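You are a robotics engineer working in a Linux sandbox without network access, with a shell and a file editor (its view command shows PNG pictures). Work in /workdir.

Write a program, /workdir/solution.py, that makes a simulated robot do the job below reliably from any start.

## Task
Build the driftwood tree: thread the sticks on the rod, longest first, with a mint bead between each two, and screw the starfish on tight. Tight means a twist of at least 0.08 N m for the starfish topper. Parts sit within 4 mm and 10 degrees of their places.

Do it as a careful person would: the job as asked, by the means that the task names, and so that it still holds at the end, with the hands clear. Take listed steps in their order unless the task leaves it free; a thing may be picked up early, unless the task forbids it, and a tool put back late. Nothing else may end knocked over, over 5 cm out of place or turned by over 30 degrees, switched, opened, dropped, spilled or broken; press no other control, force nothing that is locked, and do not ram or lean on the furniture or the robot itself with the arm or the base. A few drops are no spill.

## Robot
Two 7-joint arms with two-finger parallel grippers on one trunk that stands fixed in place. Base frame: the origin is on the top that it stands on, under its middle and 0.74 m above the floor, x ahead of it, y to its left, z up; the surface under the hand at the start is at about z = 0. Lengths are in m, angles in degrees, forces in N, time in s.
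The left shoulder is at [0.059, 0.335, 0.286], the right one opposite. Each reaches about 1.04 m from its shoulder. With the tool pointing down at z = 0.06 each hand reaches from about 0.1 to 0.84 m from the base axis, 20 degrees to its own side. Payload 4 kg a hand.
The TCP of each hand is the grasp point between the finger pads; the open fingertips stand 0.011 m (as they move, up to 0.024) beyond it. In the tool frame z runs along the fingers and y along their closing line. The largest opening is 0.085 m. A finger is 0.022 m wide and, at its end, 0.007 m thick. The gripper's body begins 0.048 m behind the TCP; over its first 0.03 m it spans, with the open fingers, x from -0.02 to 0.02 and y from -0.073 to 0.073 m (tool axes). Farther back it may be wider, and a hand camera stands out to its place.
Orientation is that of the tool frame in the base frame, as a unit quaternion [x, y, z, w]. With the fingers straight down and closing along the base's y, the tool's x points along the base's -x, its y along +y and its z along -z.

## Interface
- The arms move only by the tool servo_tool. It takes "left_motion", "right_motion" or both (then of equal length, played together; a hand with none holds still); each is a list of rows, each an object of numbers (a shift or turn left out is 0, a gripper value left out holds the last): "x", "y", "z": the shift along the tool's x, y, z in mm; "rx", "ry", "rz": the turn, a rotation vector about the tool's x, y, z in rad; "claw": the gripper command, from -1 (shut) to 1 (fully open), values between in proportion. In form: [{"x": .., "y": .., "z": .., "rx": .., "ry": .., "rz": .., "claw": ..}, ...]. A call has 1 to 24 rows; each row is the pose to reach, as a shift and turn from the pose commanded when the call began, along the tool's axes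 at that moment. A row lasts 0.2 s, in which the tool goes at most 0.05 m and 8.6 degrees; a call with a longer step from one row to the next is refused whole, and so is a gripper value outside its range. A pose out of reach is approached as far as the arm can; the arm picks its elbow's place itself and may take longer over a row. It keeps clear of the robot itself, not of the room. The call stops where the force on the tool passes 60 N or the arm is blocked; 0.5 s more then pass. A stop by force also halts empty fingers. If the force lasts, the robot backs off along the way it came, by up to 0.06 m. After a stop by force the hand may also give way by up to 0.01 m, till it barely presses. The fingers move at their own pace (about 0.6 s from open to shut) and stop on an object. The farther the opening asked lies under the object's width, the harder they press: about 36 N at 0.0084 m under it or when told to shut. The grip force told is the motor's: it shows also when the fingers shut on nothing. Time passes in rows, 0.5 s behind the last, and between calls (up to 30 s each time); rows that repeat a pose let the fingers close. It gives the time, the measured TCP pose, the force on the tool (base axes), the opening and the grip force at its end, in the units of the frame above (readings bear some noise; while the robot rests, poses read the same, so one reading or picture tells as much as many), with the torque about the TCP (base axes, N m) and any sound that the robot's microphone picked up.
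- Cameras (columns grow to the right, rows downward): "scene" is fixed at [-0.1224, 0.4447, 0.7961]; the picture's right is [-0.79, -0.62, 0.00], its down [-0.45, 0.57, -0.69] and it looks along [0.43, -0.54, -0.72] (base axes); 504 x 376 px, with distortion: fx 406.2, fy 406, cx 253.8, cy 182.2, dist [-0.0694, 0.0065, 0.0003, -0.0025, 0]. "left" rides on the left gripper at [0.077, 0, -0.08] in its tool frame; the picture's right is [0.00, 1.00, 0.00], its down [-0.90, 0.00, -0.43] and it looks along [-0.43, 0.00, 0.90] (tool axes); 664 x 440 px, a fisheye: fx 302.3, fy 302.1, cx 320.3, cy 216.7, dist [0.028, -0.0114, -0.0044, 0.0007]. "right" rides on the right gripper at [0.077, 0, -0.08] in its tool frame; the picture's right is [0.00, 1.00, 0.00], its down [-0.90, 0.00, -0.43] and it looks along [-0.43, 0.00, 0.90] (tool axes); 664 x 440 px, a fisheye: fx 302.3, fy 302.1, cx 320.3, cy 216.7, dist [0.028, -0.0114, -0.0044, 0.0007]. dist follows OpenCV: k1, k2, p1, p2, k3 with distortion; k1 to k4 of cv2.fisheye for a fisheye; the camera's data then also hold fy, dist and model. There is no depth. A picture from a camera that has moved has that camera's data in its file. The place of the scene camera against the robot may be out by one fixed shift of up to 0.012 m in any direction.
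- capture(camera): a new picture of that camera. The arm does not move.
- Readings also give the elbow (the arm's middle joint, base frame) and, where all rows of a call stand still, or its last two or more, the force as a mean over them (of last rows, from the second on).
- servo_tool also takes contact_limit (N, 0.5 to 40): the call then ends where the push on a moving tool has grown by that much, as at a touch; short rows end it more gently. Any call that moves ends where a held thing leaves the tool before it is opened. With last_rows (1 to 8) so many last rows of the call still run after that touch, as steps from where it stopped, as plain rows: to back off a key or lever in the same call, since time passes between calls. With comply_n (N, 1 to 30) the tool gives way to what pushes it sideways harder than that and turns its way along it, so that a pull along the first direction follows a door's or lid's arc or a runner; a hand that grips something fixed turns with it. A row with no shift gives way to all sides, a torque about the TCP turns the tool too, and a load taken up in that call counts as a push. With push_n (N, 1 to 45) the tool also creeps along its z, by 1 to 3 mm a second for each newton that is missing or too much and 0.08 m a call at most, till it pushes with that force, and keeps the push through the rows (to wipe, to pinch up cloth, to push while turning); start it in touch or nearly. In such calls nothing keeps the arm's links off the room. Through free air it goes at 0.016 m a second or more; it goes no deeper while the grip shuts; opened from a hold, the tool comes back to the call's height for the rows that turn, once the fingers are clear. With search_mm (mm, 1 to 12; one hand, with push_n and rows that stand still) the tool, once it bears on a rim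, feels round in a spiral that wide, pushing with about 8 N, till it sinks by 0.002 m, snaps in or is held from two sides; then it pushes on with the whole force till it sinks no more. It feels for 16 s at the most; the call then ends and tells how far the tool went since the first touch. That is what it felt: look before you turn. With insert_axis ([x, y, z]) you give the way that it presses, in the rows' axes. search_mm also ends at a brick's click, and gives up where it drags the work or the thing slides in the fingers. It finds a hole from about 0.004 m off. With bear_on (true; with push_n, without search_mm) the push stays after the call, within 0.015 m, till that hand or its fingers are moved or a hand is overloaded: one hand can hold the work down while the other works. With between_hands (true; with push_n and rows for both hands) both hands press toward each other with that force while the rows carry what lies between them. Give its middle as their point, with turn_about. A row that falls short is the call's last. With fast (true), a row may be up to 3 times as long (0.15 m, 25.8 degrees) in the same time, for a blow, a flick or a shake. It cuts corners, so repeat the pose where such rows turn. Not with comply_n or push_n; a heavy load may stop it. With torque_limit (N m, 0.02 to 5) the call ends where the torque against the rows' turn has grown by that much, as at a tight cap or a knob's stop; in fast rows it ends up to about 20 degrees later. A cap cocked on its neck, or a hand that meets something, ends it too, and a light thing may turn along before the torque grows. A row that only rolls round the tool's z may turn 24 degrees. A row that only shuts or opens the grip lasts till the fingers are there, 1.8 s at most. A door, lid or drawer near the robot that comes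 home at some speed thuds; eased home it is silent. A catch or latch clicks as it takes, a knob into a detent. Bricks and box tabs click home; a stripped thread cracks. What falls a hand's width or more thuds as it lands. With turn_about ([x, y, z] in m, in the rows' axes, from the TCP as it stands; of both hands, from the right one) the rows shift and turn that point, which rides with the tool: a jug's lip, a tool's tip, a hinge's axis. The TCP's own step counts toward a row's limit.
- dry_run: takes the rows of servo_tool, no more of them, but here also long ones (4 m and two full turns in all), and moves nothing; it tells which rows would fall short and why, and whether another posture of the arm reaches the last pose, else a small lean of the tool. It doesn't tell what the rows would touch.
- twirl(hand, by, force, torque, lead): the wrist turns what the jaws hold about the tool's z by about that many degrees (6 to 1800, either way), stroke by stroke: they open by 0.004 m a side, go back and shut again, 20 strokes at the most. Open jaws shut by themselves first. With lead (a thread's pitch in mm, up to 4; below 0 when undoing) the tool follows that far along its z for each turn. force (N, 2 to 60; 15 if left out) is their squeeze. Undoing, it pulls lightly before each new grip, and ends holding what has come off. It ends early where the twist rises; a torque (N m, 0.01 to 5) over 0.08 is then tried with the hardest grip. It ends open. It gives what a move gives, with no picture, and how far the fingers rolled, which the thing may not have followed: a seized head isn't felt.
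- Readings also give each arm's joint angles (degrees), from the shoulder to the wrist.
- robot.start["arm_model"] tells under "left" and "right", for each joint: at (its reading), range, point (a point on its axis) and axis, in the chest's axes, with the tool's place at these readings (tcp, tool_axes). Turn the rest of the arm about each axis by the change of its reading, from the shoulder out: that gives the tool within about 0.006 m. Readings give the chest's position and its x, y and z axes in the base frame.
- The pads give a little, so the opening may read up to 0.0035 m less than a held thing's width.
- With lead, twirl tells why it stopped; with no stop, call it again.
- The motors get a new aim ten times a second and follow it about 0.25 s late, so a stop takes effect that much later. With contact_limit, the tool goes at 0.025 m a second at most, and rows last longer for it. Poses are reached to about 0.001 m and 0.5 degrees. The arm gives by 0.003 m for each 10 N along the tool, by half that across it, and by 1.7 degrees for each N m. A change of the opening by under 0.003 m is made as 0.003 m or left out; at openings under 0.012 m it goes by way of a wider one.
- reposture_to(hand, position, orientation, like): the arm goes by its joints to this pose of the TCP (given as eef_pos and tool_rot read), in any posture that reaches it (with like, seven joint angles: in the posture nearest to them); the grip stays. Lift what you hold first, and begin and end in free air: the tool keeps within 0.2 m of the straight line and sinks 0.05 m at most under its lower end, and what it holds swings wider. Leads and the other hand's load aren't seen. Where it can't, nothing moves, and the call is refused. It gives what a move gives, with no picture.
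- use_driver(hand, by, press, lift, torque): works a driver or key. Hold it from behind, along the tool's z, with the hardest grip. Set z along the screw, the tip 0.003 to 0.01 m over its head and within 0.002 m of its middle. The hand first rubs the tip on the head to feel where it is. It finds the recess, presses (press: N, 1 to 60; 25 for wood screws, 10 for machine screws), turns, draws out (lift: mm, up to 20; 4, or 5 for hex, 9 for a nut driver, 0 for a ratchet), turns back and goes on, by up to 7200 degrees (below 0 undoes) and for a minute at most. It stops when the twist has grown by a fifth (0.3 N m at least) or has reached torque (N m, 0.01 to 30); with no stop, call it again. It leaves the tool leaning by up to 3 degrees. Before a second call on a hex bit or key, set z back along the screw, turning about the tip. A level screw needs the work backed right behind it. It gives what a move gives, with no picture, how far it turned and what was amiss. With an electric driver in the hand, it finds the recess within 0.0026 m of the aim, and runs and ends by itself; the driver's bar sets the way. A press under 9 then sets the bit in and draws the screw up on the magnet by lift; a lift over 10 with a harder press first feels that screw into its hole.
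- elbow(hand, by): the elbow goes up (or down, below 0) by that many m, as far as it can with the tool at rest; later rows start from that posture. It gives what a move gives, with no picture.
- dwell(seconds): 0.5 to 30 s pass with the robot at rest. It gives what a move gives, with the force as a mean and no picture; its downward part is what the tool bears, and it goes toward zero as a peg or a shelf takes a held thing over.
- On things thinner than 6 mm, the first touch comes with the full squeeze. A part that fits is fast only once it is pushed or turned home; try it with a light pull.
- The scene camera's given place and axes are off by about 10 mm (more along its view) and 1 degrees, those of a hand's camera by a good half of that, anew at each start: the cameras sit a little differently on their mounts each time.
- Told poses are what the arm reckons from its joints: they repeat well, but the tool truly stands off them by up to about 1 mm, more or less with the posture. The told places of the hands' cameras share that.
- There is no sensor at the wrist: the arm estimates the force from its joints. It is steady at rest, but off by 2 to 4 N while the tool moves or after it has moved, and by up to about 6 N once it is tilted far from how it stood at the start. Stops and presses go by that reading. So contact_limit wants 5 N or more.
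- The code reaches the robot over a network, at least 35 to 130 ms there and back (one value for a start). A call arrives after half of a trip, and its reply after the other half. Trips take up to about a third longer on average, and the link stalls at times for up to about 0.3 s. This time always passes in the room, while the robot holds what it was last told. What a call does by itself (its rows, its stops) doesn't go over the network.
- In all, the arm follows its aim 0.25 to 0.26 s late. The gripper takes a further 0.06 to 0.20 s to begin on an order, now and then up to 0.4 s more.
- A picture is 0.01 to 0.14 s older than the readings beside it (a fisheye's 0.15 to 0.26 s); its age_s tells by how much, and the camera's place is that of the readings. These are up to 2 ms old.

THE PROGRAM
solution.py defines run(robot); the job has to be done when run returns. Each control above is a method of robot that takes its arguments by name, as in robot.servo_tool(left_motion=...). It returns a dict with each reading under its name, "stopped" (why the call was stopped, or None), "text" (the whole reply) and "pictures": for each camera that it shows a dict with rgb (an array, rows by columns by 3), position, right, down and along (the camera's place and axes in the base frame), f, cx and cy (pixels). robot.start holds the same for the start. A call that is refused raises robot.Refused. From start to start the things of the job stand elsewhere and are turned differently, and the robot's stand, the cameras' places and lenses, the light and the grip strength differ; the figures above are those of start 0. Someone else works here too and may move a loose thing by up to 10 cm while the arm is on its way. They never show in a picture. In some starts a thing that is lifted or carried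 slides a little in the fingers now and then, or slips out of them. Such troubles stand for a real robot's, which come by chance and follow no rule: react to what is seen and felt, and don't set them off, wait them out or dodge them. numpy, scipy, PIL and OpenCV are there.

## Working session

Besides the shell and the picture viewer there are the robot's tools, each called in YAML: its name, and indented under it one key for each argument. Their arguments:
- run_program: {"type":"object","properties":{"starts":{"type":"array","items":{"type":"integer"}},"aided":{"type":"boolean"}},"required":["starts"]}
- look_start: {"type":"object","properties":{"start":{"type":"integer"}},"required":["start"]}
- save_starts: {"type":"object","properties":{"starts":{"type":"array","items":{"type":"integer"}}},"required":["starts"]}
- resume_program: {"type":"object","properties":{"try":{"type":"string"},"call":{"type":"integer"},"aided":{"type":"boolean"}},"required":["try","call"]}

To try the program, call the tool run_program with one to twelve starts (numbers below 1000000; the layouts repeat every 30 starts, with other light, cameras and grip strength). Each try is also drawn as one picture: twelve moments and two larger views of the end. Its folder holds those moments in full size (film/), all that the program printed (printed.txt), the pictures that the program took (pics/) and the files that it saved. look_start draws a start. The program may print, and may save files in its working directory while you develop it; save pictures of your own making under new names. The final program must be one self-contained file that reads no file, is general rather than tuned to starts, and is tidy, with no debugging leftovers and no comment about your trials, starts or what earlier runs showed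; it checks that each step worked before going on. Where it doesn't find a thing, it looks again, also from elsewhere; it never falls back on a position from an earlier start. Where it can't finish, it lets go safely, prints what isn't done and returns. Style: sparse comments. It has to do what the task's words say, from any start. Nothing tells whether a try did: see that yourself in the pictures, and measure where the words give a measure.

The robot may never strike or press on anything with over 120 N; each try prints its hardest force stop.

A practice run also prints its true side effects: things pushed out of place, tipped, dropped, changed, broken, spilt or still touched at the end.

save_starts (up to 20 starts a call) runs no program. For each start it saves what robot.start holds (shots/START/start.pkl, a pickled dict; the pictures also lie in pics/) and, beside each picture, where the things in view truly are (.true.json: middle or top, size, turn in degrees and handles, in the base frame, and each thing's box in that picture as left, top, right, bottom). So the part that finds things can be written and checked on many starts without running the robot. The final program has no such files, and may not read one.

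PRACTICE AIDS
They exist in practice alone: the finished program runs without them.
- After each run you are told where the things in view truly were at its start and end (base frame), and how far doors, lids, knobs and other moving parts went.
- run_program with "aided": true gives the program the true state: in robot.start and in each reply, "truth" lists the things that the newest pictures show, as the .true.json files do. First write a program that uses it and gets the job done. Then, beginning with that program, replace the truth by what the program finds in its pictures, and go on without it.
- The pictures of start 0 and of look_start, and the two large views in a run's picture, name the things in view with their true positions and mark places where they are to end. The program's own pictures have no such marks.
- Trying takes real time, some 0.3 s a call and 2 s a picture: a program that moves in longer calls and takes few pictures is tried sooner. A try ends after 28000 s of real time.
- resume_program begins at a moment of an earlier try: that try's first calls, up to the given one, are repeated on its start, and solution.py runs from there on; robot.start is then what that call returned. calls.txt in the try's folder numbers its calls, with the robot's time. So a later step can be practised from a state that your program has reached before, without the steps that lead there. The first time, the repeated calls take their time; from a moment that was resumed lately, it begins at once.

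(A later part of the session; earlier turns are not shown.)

```bash
cd /workdir && ls && cat mk.sh && wc -l src/* && cat src/a_geom.py
```

```text
__pycache__
dev
mk.sh
pics
runs
shots
solution.py
src
start0
view
#!/bin/bash
cd /workdir
cat src/a_geom.py src/b_see.py src/c_arm.py src/d_bench.py src/e_job.py > solution.py
[ "$1" = final ] || cat src/z_debug.py >> solution.py
python3 -m py_compile solution.py && wc -l solution.py
  142 src/a_geom.py
  433 src/b_see.py
   86 src/c_arm.py
  108 src/d_bench.py
  346 src/e_job.py
   52 src/z_debug.py
 1167 total
"""Builds the driftwood tree: sticks and beads onto the rod, then the starfish."""
import functools
import itertools
import time
from dataclasses import dataclass, replace

import cv2
import numpy as np
from scipy.optimize import least_squares
from scipy.spatial.transform import Rotation

# The kit, in metres. FAN is each stick's turn in the leaflet's view from above.
BOARD_SIZE, BOARD_TOP = (0.26, 0.68), 0.012
FOOT_SIZE, FOOT_TOP, ROD_TOP = 0.11, 0.052, 0.218
STICK_LENGTHS = (0.190, 0.165, 0.140, 0.115, 0.090, 0.065)
STICK_WIDTH, STICK_HEIGHT = 0.025, 0.013
BEAD_WIDTH, BEAD_HEIGHT = 0.022, 0.016
HOLE = 0.008
STAR_SIZE = (0.054, 0.016, 0.064)
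LEAFLET_LEAN = 27
FAN = (8, -24, 20, -10, 28, -6)

# The robot. A pose is x, y, z of the TCP, then yaw (the heading from the camera
# to the fingers), lean (above 0 the camera is low) and roll, in degrees.
SIDES = {"left": 1, "right": -1}
UPPER_ARM, FOREARM, HAND = 0.4208, 0.3143, 0.3095
PAD_HALF = 0.011
CAMERA_AT = np.array([0.077, 0.0, -0.08])
REACH = np.array([1, 1, 1, 0.003, 0.004, 0.004])  # about how far the hand sweeps per unit of a pose
CAMERA_AXES = Rotation.from_euler("xyz", [-25.5, 0, 90], degrees=True).as_matrix()
UP = np.array([0.0, 0.0, 1.0])
FINGERS_DOWN = np.diag([-1.0, 1.0, -1.0])


class Trouble(Exception):
    """A step did not work."""


def wrap(angle, period=360.0):
    return (angle + period / 2) % period - period / 2


def unit(v):
    return v / np.linalg.norm(v, axis=-1, keepdims=True)


def heading(yaw):
    return np.array([np.cos(np.radians(yaw)), np.sin(np.radians(yaw)), 0.0])


def bearing(v):
    return float(np.degrees(np.arctan2(v[1], v[0])))


def turned(yaw, pitch=0.0, roll=0.0):
    return Rotation.from_euler("ZYX", [yaw, pitch, roll], degrees=True).as_matrix()


def tool_axes(pose):
    angles = np.asarray(pose, float)[..., 3:] * [1, -1, 1]
    return Rotation.from_euler("ZYX", angles, degrees=True).as_matrix() @ FINGERS_DOWN


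def pose_from(position, axes):
    angles = Rotation.from_matrix(axes @ FINGERS_DOWN).as_euler("ZYX", degrees=True)
    return np.r_[position, angles * [1, -1, 1]]


def pose_with(tool_point, place, yaw, lean, roll=0.0):
    """The pose that brings a point of the tool to a place."""
    pose = np.r_[place, yaw, lean, roll].astype(float)
    pose[:3] -= tool_axes(pose) @ tool_point
    return pose


def shifted(pose, by):
    return np.r_[pose[:3] + by, pose[3:]]


def finger_tip(width):
    return np.sqrt(0.057 ** 2 - (width / 2 - 0.006) ** 2) - 0.033


def hand_balls(width):
    """Balls (x, y, z, radius) that cover the hand, in the tool frame."""
    half, tip = 500 * width, 1000 * finger_tip(width)
    balls = [(-43, 0, -104, 25), (86, -9, -103, 20), (86, 9, -103, 20), (55, 0, -112, 14)]
    balls += [(58, y, -155, 28) for y in (-22, 22)]
    balls += [(0, y, z, 22) for y in (-28, 0, 28) for z in (-68, -90)]
    balls += [(0, 0, z, 47) for z in (-130, -170, -215, -260, -310)]
    for s in (1, -1):
        balls += [(x, s * (half + 3.5), tip - 3.5, 4) for x in (-8, 0, 8)]
        balls += [(x, s * (half + 7), tip - back, 7.5) for x in (-5, 5) for back in (12, 23, 35)]
        for x in (-7, 7):
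            balls += [(x, s * (half + 12), tip - 49, 10), (x, s * (half + 25), tip - 52, 10),
                      (x, s * (38 + 0.55 * half), tip - 70, 11), (x, s * (53 + 0.25 * half), -70, 12)]
    return np.array(balls) / 1000


def shoulder_of(side):
    return np.array([0.06, 0.33 * side, 0.2858])


def arm_posture(side, poses):
    """Elbow, wrist and joint angles for each pose, with the elbow up."""
    axes = tool_axes(poses)
    shoulder = shoulder_of(side)
    wrist = poses[:, :3] - HAND * axes[:, :, 2]
    span = np.linalg.norm(wrist - shoulder, axis=1, keepdims=True)
    out = (wrist - shoulder) / span
    hinge = unit(np.cross(UP, out))
    along = np.minimum((UPPER_ARM ** 2 - FOREARM ** 2 + span ** 2) / (2 * span * UPPER_ARM), 1)
    upper = along * out + np.sqrt(1 - along ** 2) * np.cross(out, hinge)
    elbow = shoulder + UPPER_ARM * upper
    fore = unit(wrist - elbow)
    t = np.stack([np.cross(hinge, fore), hinge, fore], 1) @ axes
    joints = [-side * np.arctan2(out[:, 1], out[:, 0]),
              np.arctan2((upper * np.cross(hinge, UP)).sum(1), upper[:, 2]),
              np.zeros(len(poses)),
              np.arccos(np.clip((upper * fore).sum(1), -1, 1)),
              side * np.arctan2(t[:, 1, 2], t[:, 0, 2]),
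              np.arccos(np.clip(t[:, 2, 2], -1, 1)),
              side * np.arctan2(-t[:, 2, 1], t[:, 2, 0])]
    return elbow, wrist, np.degrees(joints).T


def joint_room(joints):
    """How far postures are from the ends of a comfortable range, in degrees."""
    j = abs(joints.T)
    return np.min([88 - j[0], 3 * (141 - j[3]), j[3] - 35, 130 - j[4], 2 * (j[5] - 10), 112 - j[5], 135 - j[6]], 0)


def box_gaps(balls, boxes):
    """The least gap between each set of balls (sets, balls, 4) and the boxes (centre, axes, size)."""
    gaps = np.full(len(balls), np.inf)
    for centre, axes, size in boxes:
        over = abs((balls[..., :3] - centre) @ axes) - np.asarray(size) / 2
        gap = np.linalg.norm(np.maximum(over, 0), axis=-1) + np.minimum(over.max(-1), 0)
        gaps = np.minimum(gaps, (gap - balls[..., 3]).min(-1))
    return gaps
```

```bash
cd /workdir && cat src/b_see.py
```

```text
@dataclass(eq=False)
class Part:
    """A part's box. Its x runs along its length and its z along its hole."""
    kind: str
    centre: np.ndarray
    axes: np.ndarray
    size: tuple
    sure: bool = True

    @property
    def box(self):
        return self.centre, self.axes, self.size

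    @property
    def yaw(self):
        return bearing(self.axes[:, 0])

    @property
    def top(self):
        return self.centre + self.axes[:, 2] * self.size[2] / 2

    @property
    def bottom(self):
        return self.centre - self.axes[:, 2] * self.size[2] / 2

    @property
    def balls(self):
        radius = max(self.size[1:]) / 2
        reach = max(0.0, self.size[0] / 2 - radius)
        spots = np.linspace(-reach, reach, 1 + int(np.ceil(reach / 0.008)))
        return np.array([[*(self.centre + s * self.axes[:, 0]), radius] for s in spots])

    def in_tool(self, pose):
        axes = tool_axes(pose)
        return replace(self, centre=axes.T @ (self.centre - pose[:3]), axes=axes.T @ self.axes)

    def in_room(self, pose):
        axes = tool_axes(pose)
        return replace(self, centre=pose[:3] + axes @ self.centre, axes=axes @ self.axes)


class View:
    """A hand camera's picture. The arm's measured mount corrects the camera's told place."""

    def __init__(self, picture, arm):
        self.picture, self.arm = picture, arm
        self.width = arm.width
        self.told = np.array([picture["right"], picture["down"], picture["along"]], float).T
        tool = self.told @ CAMERA_AXES.T
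        self.pose = pose_from(np.array(picture["position"]) - tool @ CAMERA_AT, tool)
        rgb = np.array(picture["rgb"], np.float32)
        rgb[..., 0] += 4 * np.clip(rgb[..., 0] - 247, 0, None)  # clipped red was brighter still
        smooth = np.log(cv2.GaussianBlur(rgb, (0, 0), 0.8) + 4)
        # Brightness, redness and blueness, all as logarithms.
        self.tones = np.dstack([np.log(rgb.mean(2) + 12), smooth[..., 0] - smooth[..., 1], smooth[..., 2] - smooth[..., 1]])

    @property
    def origin(self):
        return np.array(self.picture["position"]) + self.told @ self.arm.mount[:3]

    @property
    def axes(self):
        return self.told @ Rotation.from_rotvec(self.arm.mount[3:]).as_matrix()

    def stretch(self, angle):
        return 1 + sum(k * angle ** (2 * i + 2) for i, k in enumerate(self.picture["dist"]))

    def pixels(self, points):
        p = self.picture
        c = (points - self.origin) @ self.axes
        radius = np.hypot(c[..., :1], c[..., 1:2]) + 1e-12
        angle = np.minimum(np.arctan2(radius, c[..., 2:]), 1.4)
        return [p["cx"], p["cy"]] + c[..., :2] / radius * angle * self.stretch(angle) * [p["f"], p["fy"]]

    def rays(self, pixels):
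        p = self.picture
        flat = (pixels - np.array([p["cx"], p["cy"]])) / [p["f"], p["fy"]]
        angle = radius = np.linalg.norm(flat, axis=-1, keepdims=True) + 1e-12
        for _ in range(6):
            angle = radius / self.stretch(angle)
        return np.concatenate([np.sin(angle) * flat / radius, np.cos(angle)], -1) @ self.axes.T

    def on_level(self, point, z):
        """Where the line of sight through a point meets a height."""
        ray = point - self.origin
        return self.origin + ray * (z - self.origin[2]) / ray[2]

    def sample(self, image, points, outside=0.0):
        uv = self.pixels(points).astype(np.float32)
        return cv2.remap(image, uv[..., 0], uv[..., 1], cv2.INTER_LINEAR, borderValue=outside)

    def unhidden(self):
        """1 where the picture shows the room, 0 on the fingers and outside the lens."""
        p = self.picture
        mask = np.zeros(self.tones.shape[:2], np.float32)
        cv2.circle(mask, (int(p["cx"]), int(p["cy"])), int(1.08 * p["f"]), 1, -1)
        balls = hand_balls(self.width)
        balls = balls[balls[:, 2] > -0.075]
        centres = self.pose[:3] + balls[:, :3] @ tool_axes(self.pose).T
        radii = p["f"] * (balls[:, 3] + 0.003) / np.linalg.norm(centres - self.origin, axis=1)
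        for (u, v), radius in zip(self.pixels(centres), radii):
            cv2.circle(mask, (int(u), int(v)), int(radius), 0, -1)
        return mask

    def balance(self, middle):
        """Makes the tones relative to the board's."""
        points = grid([*middle, BOARD_TOP], BOARD_SIZE[0] / 2 - 0.015, BOARD_SIZE[1] / 2 - 0.015, 0.004)
        shown = self.sample(self.unhidden, points) > 0.99
        shown &= abs(points[..., :2] - middle).max(-1) > FOOT_SIZE / 2 + 0.015
        tones = self.sample(self.tones, points)[shown]
        if len(tones) > 200:
            yellow = tones[:, 1] + tones[:, 2]
            self.arm.board_tone = np.median(tones[abs(yellow - np.percentile(yellow, 30)) < 0.05], 0)
        self.tones = self.tones - self.arm.board_tone.astype(np.float32)
        return self


def grid(centre, half_x, half_y, step, axes=np.eye(3)):
    """Points of a plane; x runs along the columns."""
    x, y = (np.arange(-round(half / step), round(half / step) + 1) * step for half in (half_x, half_y))
    return np.asarray(centre) + x[None, :, None] * axes[:, 0] + y[:, None, None] * axes[:, 1]


def summit(score, points, at=None):
    """The point of a grid where a score peaks, between the cells."""
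    row, col = at or np.array(np.unravel_index(score[1:-1, 1:-1].argmax(), score[1:-1, 1:-1].shape)) + 1
    point = points[row, col].copy()
    for r, c in ((1, 0), (0, 1)):
        before, peak, after = score[row - r, col - c], score[row, col], score[row + r, col + c]
        offset = (after - before) / (2 * max(2 * peak - before - after, 1e-9))
        point += np.clip(offset, -1, 1) * (points[row + r, col + c] - points[row, col])
    return point, float(score[row, col])


def disc_contrast(image, radius):
    """How much darker than its rim a disc (radius in cells) is, everywhere."""
    reach = int(1.5 * radius) + 1
    far = np.hypot(*np.mgrid[-reach:reach + 1, -reach:reach + 1]) / radius
    used = (far > 0.4) & (far < 1.5)
    kernel = np.clip((far - 1) / 0.15, -1, 1)
    kernel = (kernel - kernel[used].mean()) * used
    return cv2.filter2D(image, -1, 2 * kernel / abs(kernel).sum())


def find_foot(view):
    """The middle of the slate's top: a square, darker and bluer than what lies on its four sides."""
    step = 0.002
    points = grid([0.35, 0, FOOT_TOP], 0.28, 0.4, step)
    tones = view.sample(view.tones, points)
    shown = view.sample(view.unhidden, points)
    side = round(FOOT_SIZE / step)

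    def contrast(image):
        sides = [np.roll(cv2.blur(image, size), way * (side // 2 + 10), axis)
                 for axis, size in enumerate(((side, 19), (19, side))) for way in (1, -1)]
        return np.clip(cv2.blur(image, (side, side)) - np.max(sides, 0), 0, None)

    score = np.sqrt(contrast(tones[..., 2]) * contrast(-tones[..., 0])) * (cv2.blur(shown, (side + 10,) * 2) > 0.99)
    centre, sureness = summit(score, points)
    if sureness < 0.2:
        return None
    for yaw in (0, 90):
        edges = []
        for way in (turned(yaw), turned(yaw + 180)):
            strip = grid(centre + way[:, 0] * FOOT_SIZE / 2, 0.014, 0.03, 0.00025, way)
            profile = view.sample(view.tones, strip).mean(0) @ [1, 0, -1]
            rise = np.convolve(np.gradient(profile), np.hanning(9), "same")
            weight = np.clip(rise - rise.max() / 2, 0, None)
            # Where the camera sees a side wall, that edge is not the top's.
            if (view.origin - centre) @ way[:, 0] < FOOT_SIZE / 2:
                edges.append(weight @ strip.mean(0) / weight.sum() - way[:, 0] * FOOT_SIZE / 2)
        centre = np.mean(edges, 0)
    return centre


def find_rod_tip(view, near):
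    step = 0.0002
    points = grid([*near, ROD_TOP], 0.008, 0.008, step)
    score = -disc_contrast(view.sample(view.tones, points)[..., 0], 0.0028 / step)
    return summit(score[25:-25, 25:-25], points[25:-25, 25:-25])


def is_mint(tones):
    return (1.5 * tones[..., 1] + tones[..., 2] < -0.22) & (tones[..., 2] > 0.03) & (tones[..., 0] > -1.3)


def ramp(value, low, high):
    return np.clip((value - low) / (high - low), 0, 1)


def orangeness(tones):
    return ramp(tones[..., 1], 0.13, 0.3) * ramp(tones[..., 0], -1.6, -1.3)


def brassiness(tones):
    return ramp(tones[..., 1] + tones[..., 2], -0.08, -0.3) * ramp(tones[..., 2], -0.1, -0.25)


def find_holes(view, centre, half_x, half_y, z=BOARD_TOP + STICK_HEIGHT):
    """Dark round spots on a level, each with whether mint lies round it."""
    step = 0.0005
    points = grid([*centre, z], half_x + 0.01, half_y + 0.01, step)
    tones = view.sample(view.tones, points)
    shown = view.sample(view.unhidden, points) > 0.99
    score = disc_contrast(tones[..., 0], HOLE / 2 / step)
    peaks = (score == cv2.dilate(score, np.ones((21, 21)))) & (score > 0.15)
    turns = np.linspace(0, 2 * np.pi, 16, endpoint=False)
    ring = np.round(0.0065 / step * np.array([np.sin(turns), np.cos(turns)])).astype(int)
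    holes = []
    for row, col in np.argwhere(peaks[20:-20, 20:-20]) + 20:
        rim = tones[row + ring[0], col + ring[1]]
        dark = tones[row - 3:row + 4, col - 3:col + 4, 0].mean()
        light = np.median(rim[:, 0])
        if shown[row + ring[0], col + ring[1]].all() and rim[:, 0].min() - dark > max(0.3, 0.6 * (light - dark)):
            holes.append((summit(score, points, (row, col))[0], bool(np.median(rim[:, 1]) < -0.12)))
    return holes


def hole_near(view, part, reach):
    """A point on the line of sight to a part's hole, even from low down, or None."""
    step = 0.0004
    sight = unit(view.origin - part.top)
    across = unit(np.cross(part.axes[:, 2], sight))
    squash = max(sight @ part.axes[:, 2], 0.3)
    points = grid(part.top, 0.014, reach / squash + 0.008, step, np.c_[across, np.cross(sight, across) * squash])
    light = view.sample(view.tones, points)[..., 0]
    soft = cv2.blur(light, (5, 5))
    rim = np.min([np.roll(soft, np.round(16 * heading(a)[:2]).astype(int), (0, 1)) for a in range(0, 360, 45)], 0)
    score = disc_contrast(light, HOLE / 2 / step) * (cv2.dilate(rim - soft, np.ones((7, 7))) > 0.15)
    point, contrast = summit(score[18:-18, 18:-18], points[18:-18, 18:-18])
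    return point if contrast > 0.15 else None


def adjust(arm, sightings, heights):
    """Fits the camera's mount and some points of known height to sightings (view, point's index, pixel)."""
    def misses(x):
        arm.mount = x[:6] / 1000
        points = x[6:].reshape(-1, 3) / 1000
        seen = [view.pixels(points[[k for v, k, _ in sightings if v is view]]) for view in views]
        return np.r_[(np.concatenate(seen) - wanted).ravel(), x[:6] / 25, (points[:, 2] - heights) * 500]

    views = list(dict.fromkeys(view for view, _, _ in sightings))
    wanted = np.array([v.pixels(point) for view in views for v, _, point in sightings if v is view])
    guess = [np.mean([point for _, i, point in sightings if i == k], 0) for k in range(len(heights))]
    fit = least_squares(misses, 1000 * np.r_[arm.mount, np.ravel(guess)], loss="soft_l1", f_scale=0.4)
    error = float(np.median(abs(misses(fit.x)[:wanted.size])))
    return fit.x[6:].reshape(-1, 3) / 1000, error


def calibrate(arm, views):
    """Measures the camera's mount and the rod's place from views over the rod and over the parts."""
    def feet():
        found = [(view, 0, find_foot(view)) for view in views]
        return [s for s in found if s[2] is not None and abs(s[2] - s[0].origin)[:2].max() < FOOT_SIZE / 2]

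    if len(feet()) < 3:
        raise Trouble(f"the {arm.name} camera does not show the slate foot")
    points, error = adjust(arm, feet(), [FOOT_TOP])
    for reach in (0.018, 0.006):
        sightings, points = feet(), [np.r_[points[0, :2], FOOT_TOP]]
        for view in views:
            for hole, mint in find_holes(view, points[0][:2], BOARD_SIZE[0] / 2 - 0.01, BOARD_SIZE[1] / 2):
                hole = view.on_level(hole, BOARD_TOP + (BEAD_HEIGHT if mint else STICK_HEIGHT))
                if unit(view.origin - hole)[2] < 0.74:
                    continue
                apart = np.linalg.norm(np.array(points) - hole, axis=1)
                if apart.min() > reach:
                    points.append(hole)
                sightings.append((view, int(apart.argmin()) if apart.min() <= reach else len(apart), hole))
        points, error = adjust(arm, sightings, np.array(points)[:, 2])
    tips = [find_rod_tip(view, points[0, :2]) for view, index, _ in sightings if index == 0]
    tips = [tip[:2] for tip, sureness in tips if sureness > 0.05]
    if error > 1 or not tips:
        raise Trouble(f"the {arm.name} camera's views of the rod do not agree")
    arm.rod = np.mean(tips + [points[0, :2]], 0)


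def fit_stick(view, centre, length=None):
    """The stick that lies round a point, or None. Driftwood is bluer than the board and the table."""
    step = 0.002
    blue = np.where(view.unhidden > 0, np.minimum(view.tones[..., 2], 0.2), np.float32("nan"))

    def ridge(yaw, half):
        strip = view.sample(blue, grid(centre, half, 0.024, step, turned(yaw)), np.nan)
        middle = strip[9:16].mean(0)
        return strip, middle - strip[:3].mean(0), middle - strip[-3:].mean(0)

    def strength(yaw, half):
        _, left, right = ridge(yaw, half)
        return np.nansum(np.fmin(left, right)) / len(left)

    yaw = max(range(0, 180, 4), key=lambda a: strength(a, 0.05))
    height = strength(yaw, 0.026)
    if height < 0.04:
        return None
    along, across = np.arange(-55, 56) * step, np.arange(-10, 11) * step
    for _ in range(3):
        strip, left, right = ridge(yaw, along[-1])
        rise = np.fmax(left, right) - height / 2
        ends = []
        for run in (rise[55:], rise[55::-1]):
            end = np.nancumsum(run).argmax()
            if end < 52 and np.isfinite(run[end:end + 3]).all():
                ends.append((end + 0.5) * step)
        whole = len(ends) == 2 and np.ptp(ends) < 0.014
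        measured = length or (sum(ends) if whole else 2 * min(ends, default=0.06))
        weight = np.clip((strip[2:-2] - strip[9:16].mean(0)) / height + 0.75, 0, 0.5)
        used = (abs(along) < measured / 2 - 0.005) & (abs(along) > 0.008) & (weight.sum(0) > 1)
        if used.sum() > 8:
            line = np.polyfit(np.r_[along[used], 0], np.r_[across @ weight[:, used] / weight[:, used].sum(0), 0], 1)
            yaw += np.degrees(np.arctan(line[0]))
    size = min(STICK_LENGTHS, key=lambda size: abs(size - measured))
    part = Part("stick", centre, turned(yaw), (size, STICK_WIDTH, STICK_HEIGHT), sure=whole)
    part.measured = measured
    return part


def flat_parts(view, middle, centre, half_x, half_y, length=None):
    """The sticks and beads in an area that lie with their holes up."""
    parts = []
    for hole, mint in find_holes(view, centre, half_x, half_y):
        ground = ground_under(hole, middle)
        if mint:
            centre = view.on_level(hole, ground + BEAD_HEIGHT) - UP * BEAD_HEIGHT / 2
            parts.append(Part("bead", centre, np.eye(3), (BEAD_WIDTH, BEAD_WIDTH, BEAD_HEIGHT)))
        else:
            parts.append(fit_stick(view, view.on_level(hole, ground + STICK_HEIGHT) - UP * STICK_HEIGHT / 2, length))
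    return [part for part in parts if part]


def ground_under(point, middle):
    off = abs(point[:2] - middle)
    if off.max() < FOOT_SIZE / 2:
        return FOOT_TOP
    return BOARD_TOP if (off < np.array(BOARD_SIZE) / 2).all() else 0.0


def find_leaflet(views, middle):
    """The box of the leaflet, from its white lower edge on the table behind the board."""
    points = grid([middle[0] + 0.175, middle[1], 0], 0.04, 0.36, 0.001)[::5]
    edge = []
    for view in views:
        white = view.sample(view.tones, points)[..., 2] > 0.1
        shown = view.sample(view.unhidden, points).min(1) > 0.99
        first = np.cumsum(0.5 - white, axis=1).argmax(1)
        edge += [points[row, first[row]] for row in np.flatnonzero(shown & (first < white.shape[1] - 10))]
    if len(edge) < 40:
        raise Trouble("the leaflet is not in view")
    x, y = np.array(edge)[:, :2].T
    lines = itertools.product(np.arange(-0.1, 0.1, 0.004), np.arange(x.min(), x.max(), 0.001))
    on = max((abs(x - x0 - slope * (y - middle[1])) < 0.002 for slope, x0 in lines), key=np.sum)
    line = np.polyfit(y[on], x[on], 1)
    low, high = np.percentile(y[on], (0.5, 99.5))
    axes = turned(-np.degrees(np.arctan(line[0])), LEAFLET_LEAN)
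    foot = np.array([np.polyval(line, (low + high) / 2), (low + high) / 2, 0])
    return foot + axes @ [0.02, 0, 0.15], axes, (0.04, high - low + 0.03, 0.3)


def star_balls():
    """Balls that fill the starfish round its middle; the last ones are its brass socket."""
    arms = [(s * np.sin(a), 0, 3.6 + s * np.cos(a), min(7.0, 1.5 + 0.26 * (27 - s)))
            for a in np.radians(range(0, 360, 72)) for s in (3, 7, 11, 14, 17, 19.5, 22, 24, 25.5, 27)]
    socket = [(*(4.3 * heading(a)[:2]), z, 3) for a in range(0, 360, 45) for z in (-29, -25.5, -22, -18.5, -15)]
    return np.array(arms + socket) / 1000, len(socket)


def star_sight(view, near):
    """Rays round a point, each with how orange and how brassy the picture is there."""
    points = grid(near, 0.042, 0.042, 0.001, np.linalg.svd([near - view.origin])[2][::-1].T)
    tones = view.sample(view.tones, points)
    shown = view.sample(view.unhidden, points) > 0.99
    brass = brassiness(tones) * shown
    return view.origin, unit(points - view.origin), np.maximum(orangeness(tones) * shown, brass), brass, shown


def fit_star(sights, placing, guesses):
    """The starfish whose outline fits the sights best, and the share of it that doesn't fit.

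    placing maps a list of numbers to a centre and axes.
    """
    balls, socket = star_balls()

    def gaps(x, origin, rays):
        centre, axes = placing(x)
        to = centre + balls[:, :3] @ axes.T - origin
        return np.sqrt(abs((to ** 2).sum(1) - (rays @ to.T) ** 2)) - balls[:, 3]

    def misses(x, samples, soft):
        out = []
        for origin, rays, star, brass in samples:
            gap = gaps(x, origin, rays)
            out += [0.5 - 0.5 * np.tanh(gap.min(1) / soft) - star,
                    brass * (0.5 + 0.5 * np.tanh(gap[:, -socket:].min(1) / soft))]
        return np.concatenate(out)

    rough = [(origin, rays[::3, ::3][shown[::3, ::3]], *(cv2.blur(m, (5, 5))[::3, ::3][shown[::3, ::3]] for m in masks))
             for origin, rays, *masks, shown in sights]
    fits = [least_squares(misses, guess, args=(rough, 0.0025), method="lm", ftol=1e-3) for guess in guesses]
    x = min(fits, key=lambda fit: fit.cost).x
    fine = []
    for origin, rays, star, brass, shown in sights:
        used = shown & ((gaps(x, origin, rays).min(-1) < 0.004) | (star > 0.5))
        fine.append((origin, rays[used], star[used], brass[used]))
    best = least_squares(misses, x, args=(fine, 0.0009), method="lm", ftol=1e-4)
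    return Part("starfish", *placing(best.x), STAR_SIZE), 2 * best.cost / max(1, sum(s[2].sum() for s in fine))


def standing_star(sights, near, ground):
    return fit_star(sights, lambda x: (np.array([x[0] / 1000, x[1] / 1000, ground + STAR_SIZE[2] / 2]), turned(x[2])),
                    [[1000 * near[0], 1000 * near[1], yaw] for yaw in range(0, 180, 45)])


def find_star(views, middle, leaflet):
    """The starfish, however it stands or lies, from two or more views."""
    points = np.concatenate([grid([middle[0] + 0.01, middle[1], z], 0.22, 0.44, 0.005) for z in np.arange(0.008, 0.1, 0.008)])
    shown = sum(view.sample(view.unhidden, points) for view in views)
    orange = sum(view.sample(orangeness(view.tones) * view.unhidden, points) for view in views)
    before_leaflet = (points - leaflet[0]) @ leaflet[1][:, 0] < -0.022
    solid = points[(orange > 0.7 * shown) & (shown > 1.5) & before_leaflet]
    if len(solid) < 8:
        return None
    together = np.linalg.norm(solid[:, None] - solid, axis=2) < 0.025
    near = solid[together[together.sum(1).argmax()]].mean(0)
    sights = sorted((star_sight(view, near) for view in views), key=lambda sight: -sight[2].sum() * sight[4].mean())[:6]
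    grounds = {ground_under(near + [dx, dy, 0], middle) for dx in (-0.012, 0.012) for dy in (-0.012, 0.012)}
    standing, miss = min((standing_star(sights, near, ground) for ground in grounds), key=lambda fit: fit[1])
    tipped, other_miss = fit_star(sights, lambda x: (x[:3] / 1000, turned(*x[3:])),
                                  [[*(1000 * near), yaw, 0, 65] for yaw in range(0, 360, 45)])
    print("star miss", round(miss,2), round(other_miss,2),end=" ")
    return standing if miss < 1.3 * other_miss or tipped.axes[2, 2] > 0.97 else tipped
```

```bash
cd /workdir && cat src/c_arm.py src/d_bench.py
```

```text
class Link:
    """The robot and its newest readings."""

    def __init__(self, robot):
        self.robot = robot
        self.state = robot.start

    def call(self, control, **arguments):
        try:
            self.state = getattr(self.robot, control)(**arguments)
        except self.robot.Refused as refusal:
            raise Trouble(f"{control} was refused: {refusal}") from refusal
        return self.state


def steps(start, goal, stride, swing=6.5):
    """Poses from start (left out) to goal, at most a stride and a swing apart."""
    change = goal - start
    count = int(max(1, np.ceil(np.linalg.norm(change[:3]) / stride), np.ceil(np.linalg.norm(change[3:]) / swing)))
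    return start + change * np.arange(1, count + 1)[:, None] / count


class Arm:
    def __init__(self, link, name):
        self.link, self.name, self.side = link, name, SIDES[name]
        self.mount = np.zeros(6)
        self.board_tone = np.zeros(3)
        self.rod = None
        self.load = None

    def reading(self, key):
        return np.array(self.link.state[f"{self.name}_{key}"], float)

    @property
    def pose(self):
        return pose_from(self.reading("eef_pos"), Rotation.from_quat(self.reading("tool_rot")).as_matrix())

    @property
    def width(self):
        return float(self.reading("width"))

    def servo(self, rows, **options):
        """Plays rows and returns why they were stopped, or None."""
        return self.link.call("servo_tool", **{f"{self.name}_motion": rows}, **options)["stopped"]

    def follow(self, poses, **options):
        for batch in np.array_split(poses, -(-len(poses) // 24)):
            here = self.pose
            axes = tool_axes(here)
            shifts = 1000 * (batch[:, :3] - here[:3]) @ axes
            turns = Rotation.from_matrix(axes.T @ tool_axes(batch)).as_rotvec()
            rows = [dict(zip(("x", "y", "z", "rx", "ry", "rz"), row)) for row in np.c_[shifts, turns].tolist()]
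            stopped = self.servo(rows, **options)
            if stopped:
                return stopped
        return None

    def line(self, goal, stride=0.03, **options):
        here = self.pose
        return self.follow(steps(here, np.r_[goal[:3], here[3:] + wrap(goal[3:] - here[3:])], stride), **options)

    def settle(self, goal):
        for _ in range(3):
            if np.linalg.norm(goal[:3] - self.pose[:3]) < 0.0004:
                break
            self.line(goal)

    def raise_elbow(self):
        """Undoes the elbow's drift; only for free air."""
        pose = self.pose
        joints = arm_posture(self.side, pose[None])[2][0]
        if abs(self.reading("joint angles") - joints).max() > 20:
            self.link.call("reposture_to", hand=self.name, position=pose[:3].tolist(),
                           orientation=self.reading("tool_rot").tolist(), like=joints.tolist())

    def open(self, width):
        self.servo([{"claw": float(min(1.0, width / 0.0425 - 1))}])

    def shut(self):
        self.servo([{"claw": -1.0}] * 2)

    def look(self):
        time.sleep(0.5)
        return View(self.link.robot.capture(camera=self.name)["pictures"][self.name], self)


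def limb_box(a, b, width):
    along = unit(b - a)
    across = unit(np.cross(along, [0.3, 1.0, 0.1]))
    axes = np.c_[along, across, np.cross(along, across)]
    return (a + b) / 2, axes, (np.linalg.norm(b - a) + width, width, width)


def arm_boxes(arm):
    pose, elbow = arm.pose, arm.reading("elbow")
    axes = tool_axes(pose)
    return [(pose[:3] + axes @ [0, 0, -0.03], axes, (0.04, 0.15, 0.11)),
            (pose[:3] + axes @ [0.025, 0, -0.21], axes, (0.17, 0.11, 0.26)),
            limb_box(elbow, pose[:3] - HAND * axes[:, 2], 0.14), limb_box(elbow, shoulder_of(arm.side), 0.14)]


def block(x, y, size_x, size_y, bottom, top):
    return np.array([x, y, (bottom + top) / 2]), np.eye(3), (size_x, size_y, top - bottom)


class Bench:
    """What stands where, and the arms' ways between those things."""

    def __init__(self, arms):
        self.arms = arms
        self.middle = None
        self.leaflet = None
        self.loose = []
        self.stack = []

    def ground(self):
        return [block(0.3, 0, 3, 3, -0.5, 0), block(*self.middle, *BOARD_SIZE, 0, BOARD_TOP)]

    def tree(self):
        return [block(*self.middle, 0.008, 0.008, 0, ROD_TOP)] + [part.box for part in self.stack]

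    def foot(self):
        return [block(*self.middle, FOOT_SIZE, FOOT_SIZE, 0, FOOT_TOP),
                block(*self.middle, FOOT_SIZE + 0.014, FOOT_SIZE + 0.014, 0, BOARD_TOP + 0.01)]

    def surroundings(self, but=None):
        """The loose parts, the leaflet, the robot's stand and the limits of the work space."""
        x, y = self.middle
        return [part.box for part in self.loose if part is not but] + [
            self.leaflet, block(x + 0.86, y, 1, 3, 0, 2), block(x, y - 1.14, 3, 1, 0, 2),
            block(0, 0, 0.09, 0.09, 0, 1), block(0, 0, 0.18, 0.12, 0, 0.12),
            block(0.06, 0.33, 0.1, 0.1, 0, 0.3), block(0.06, -0.33, 0.1, 0.1, 0, 0.3)]

    def other(self, arm):
        return self.arms[0] if arm is self.arms[1] else self.arms[1]

    @staticmethod
    def leeway(arm, poses, balls, boxes):
        """For each pose, the gap to the boxes and the room left in the joints."""
        elbow, wrist, joints = arm_posture(arm.side, poses)
        hand = poses[:, None, :3] + balls[:, :3] @ tool_axes(poses).transpose(0, 2, 1)
        limbs = [elbow + t * (wrist - elbow) for t in (0, 0.25, 0.5, 0.75)] + [(2 * elbow + shoulder_of(arm.side)) / 3]
        centres = np.concatenate([hand, np.stack(limbs, 1)], 1)
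        radii = np.broadcast_to(np.r_[balls[:, 3], [0.055] * len(limbs)][:, None], centres.shape[:2] + (1,))
        return box_gaps(np.concatenate([centres, radii], 2), boxes), joint_room(joints)

    def route(self, arm, goal):
        """Corners of a clear way from where the hand is to the goal."""
        start = arm.pose
        balls = hand_balls(arm.width)
        if arm.load is not None:
            balls = np.r_[balls, arm.load.balls]
        boxes = self.ground() + self.foot() + self.tree() + self.surroundings() + arm_boxes(self.other(arm))
        gaps, rooms = self.leeway(arm, np.array([start, goal]), balls, boxes)

        def clear(corners):
            poses = np.concatenate([steps(a, b, 0.012, 3.0) for a, b in zip(corners, corners[1:])])
            if joint_room(arm_posture(arm.side, poses)[2]).min() < min(0, rooms.min()) - 1:
                return False
            gone = np.cumsum(np.linalg.norm(np.diff(poses, axis=0, prepend=[start]) * REACH, axis=1))
            wanted = np.minimum(gaps[0] + 0.15 * gone, gaps[1] + 0.15 * (gone[-1] - gone)) - 0.004
            return (self.leeway(arm, poses, balls, boxes)[0] >= np.minimum(wanted, 0.018)).all()

        def length(corners):
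            return np.linalg.norm(np.diff(corners, axis=0) * REACH, axis=1).sum()

        turn = wrap(goal[3] - start[3])
        ends = [np.r_[goal[:3], start[3] + t, goal[4:]] for t in (turn, turn - np.copysign(360, turn))]
        scatter = np.random.default_rng(0)
        for spread in (0, 0.3, 0.6, 1, 1, 1):
            ways = []
            for end in ends:
                ways.append([start, end])
                for lift in (0, 0.03, 0.07) if spread == 0 else scatter.uniform(-0.15, 0.15, 60):
                    height = max(start[2], end[2]) + lift
                    up, over = (shifted(p, UP * max(0, height - p[2])) for p in (start, end))
                    via = (up + over) / 2 + spread * scatter.normal([0.04, 0, 0.06, 0, 0, 0], [0.09, 0.12, 0.08, 25, 22, 0])
                    ways += [[start, up, via, over, end], [start, up, via, end], [start, via, over, end]]
            for way in sorted(ways, key=length):
                if clear(way):
                    return way
        raise Trouble(f"the {arm.name} hand has no clear way")

    def travel(self, arm, goal):
        way = self.route(arm, goal)
        stride = 0.04 if arm.load is None else 0.025
        legs = [steps(a, b, stride) for a, b in zip(way, way[1:]) if not np.allclose(a, b)]
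        stopped = arm.follow(np.concatenate(legs + [way[-1:]]))
        if stopped:
            raise Trouble(f"the {arm.name} hand was stopped: {stopped}")
        if np.linalg.norm(arm.pose[:3] - goal[:3]) > 0.008:
            raise Trouble(f"the {arm.name} hand fell short")
```

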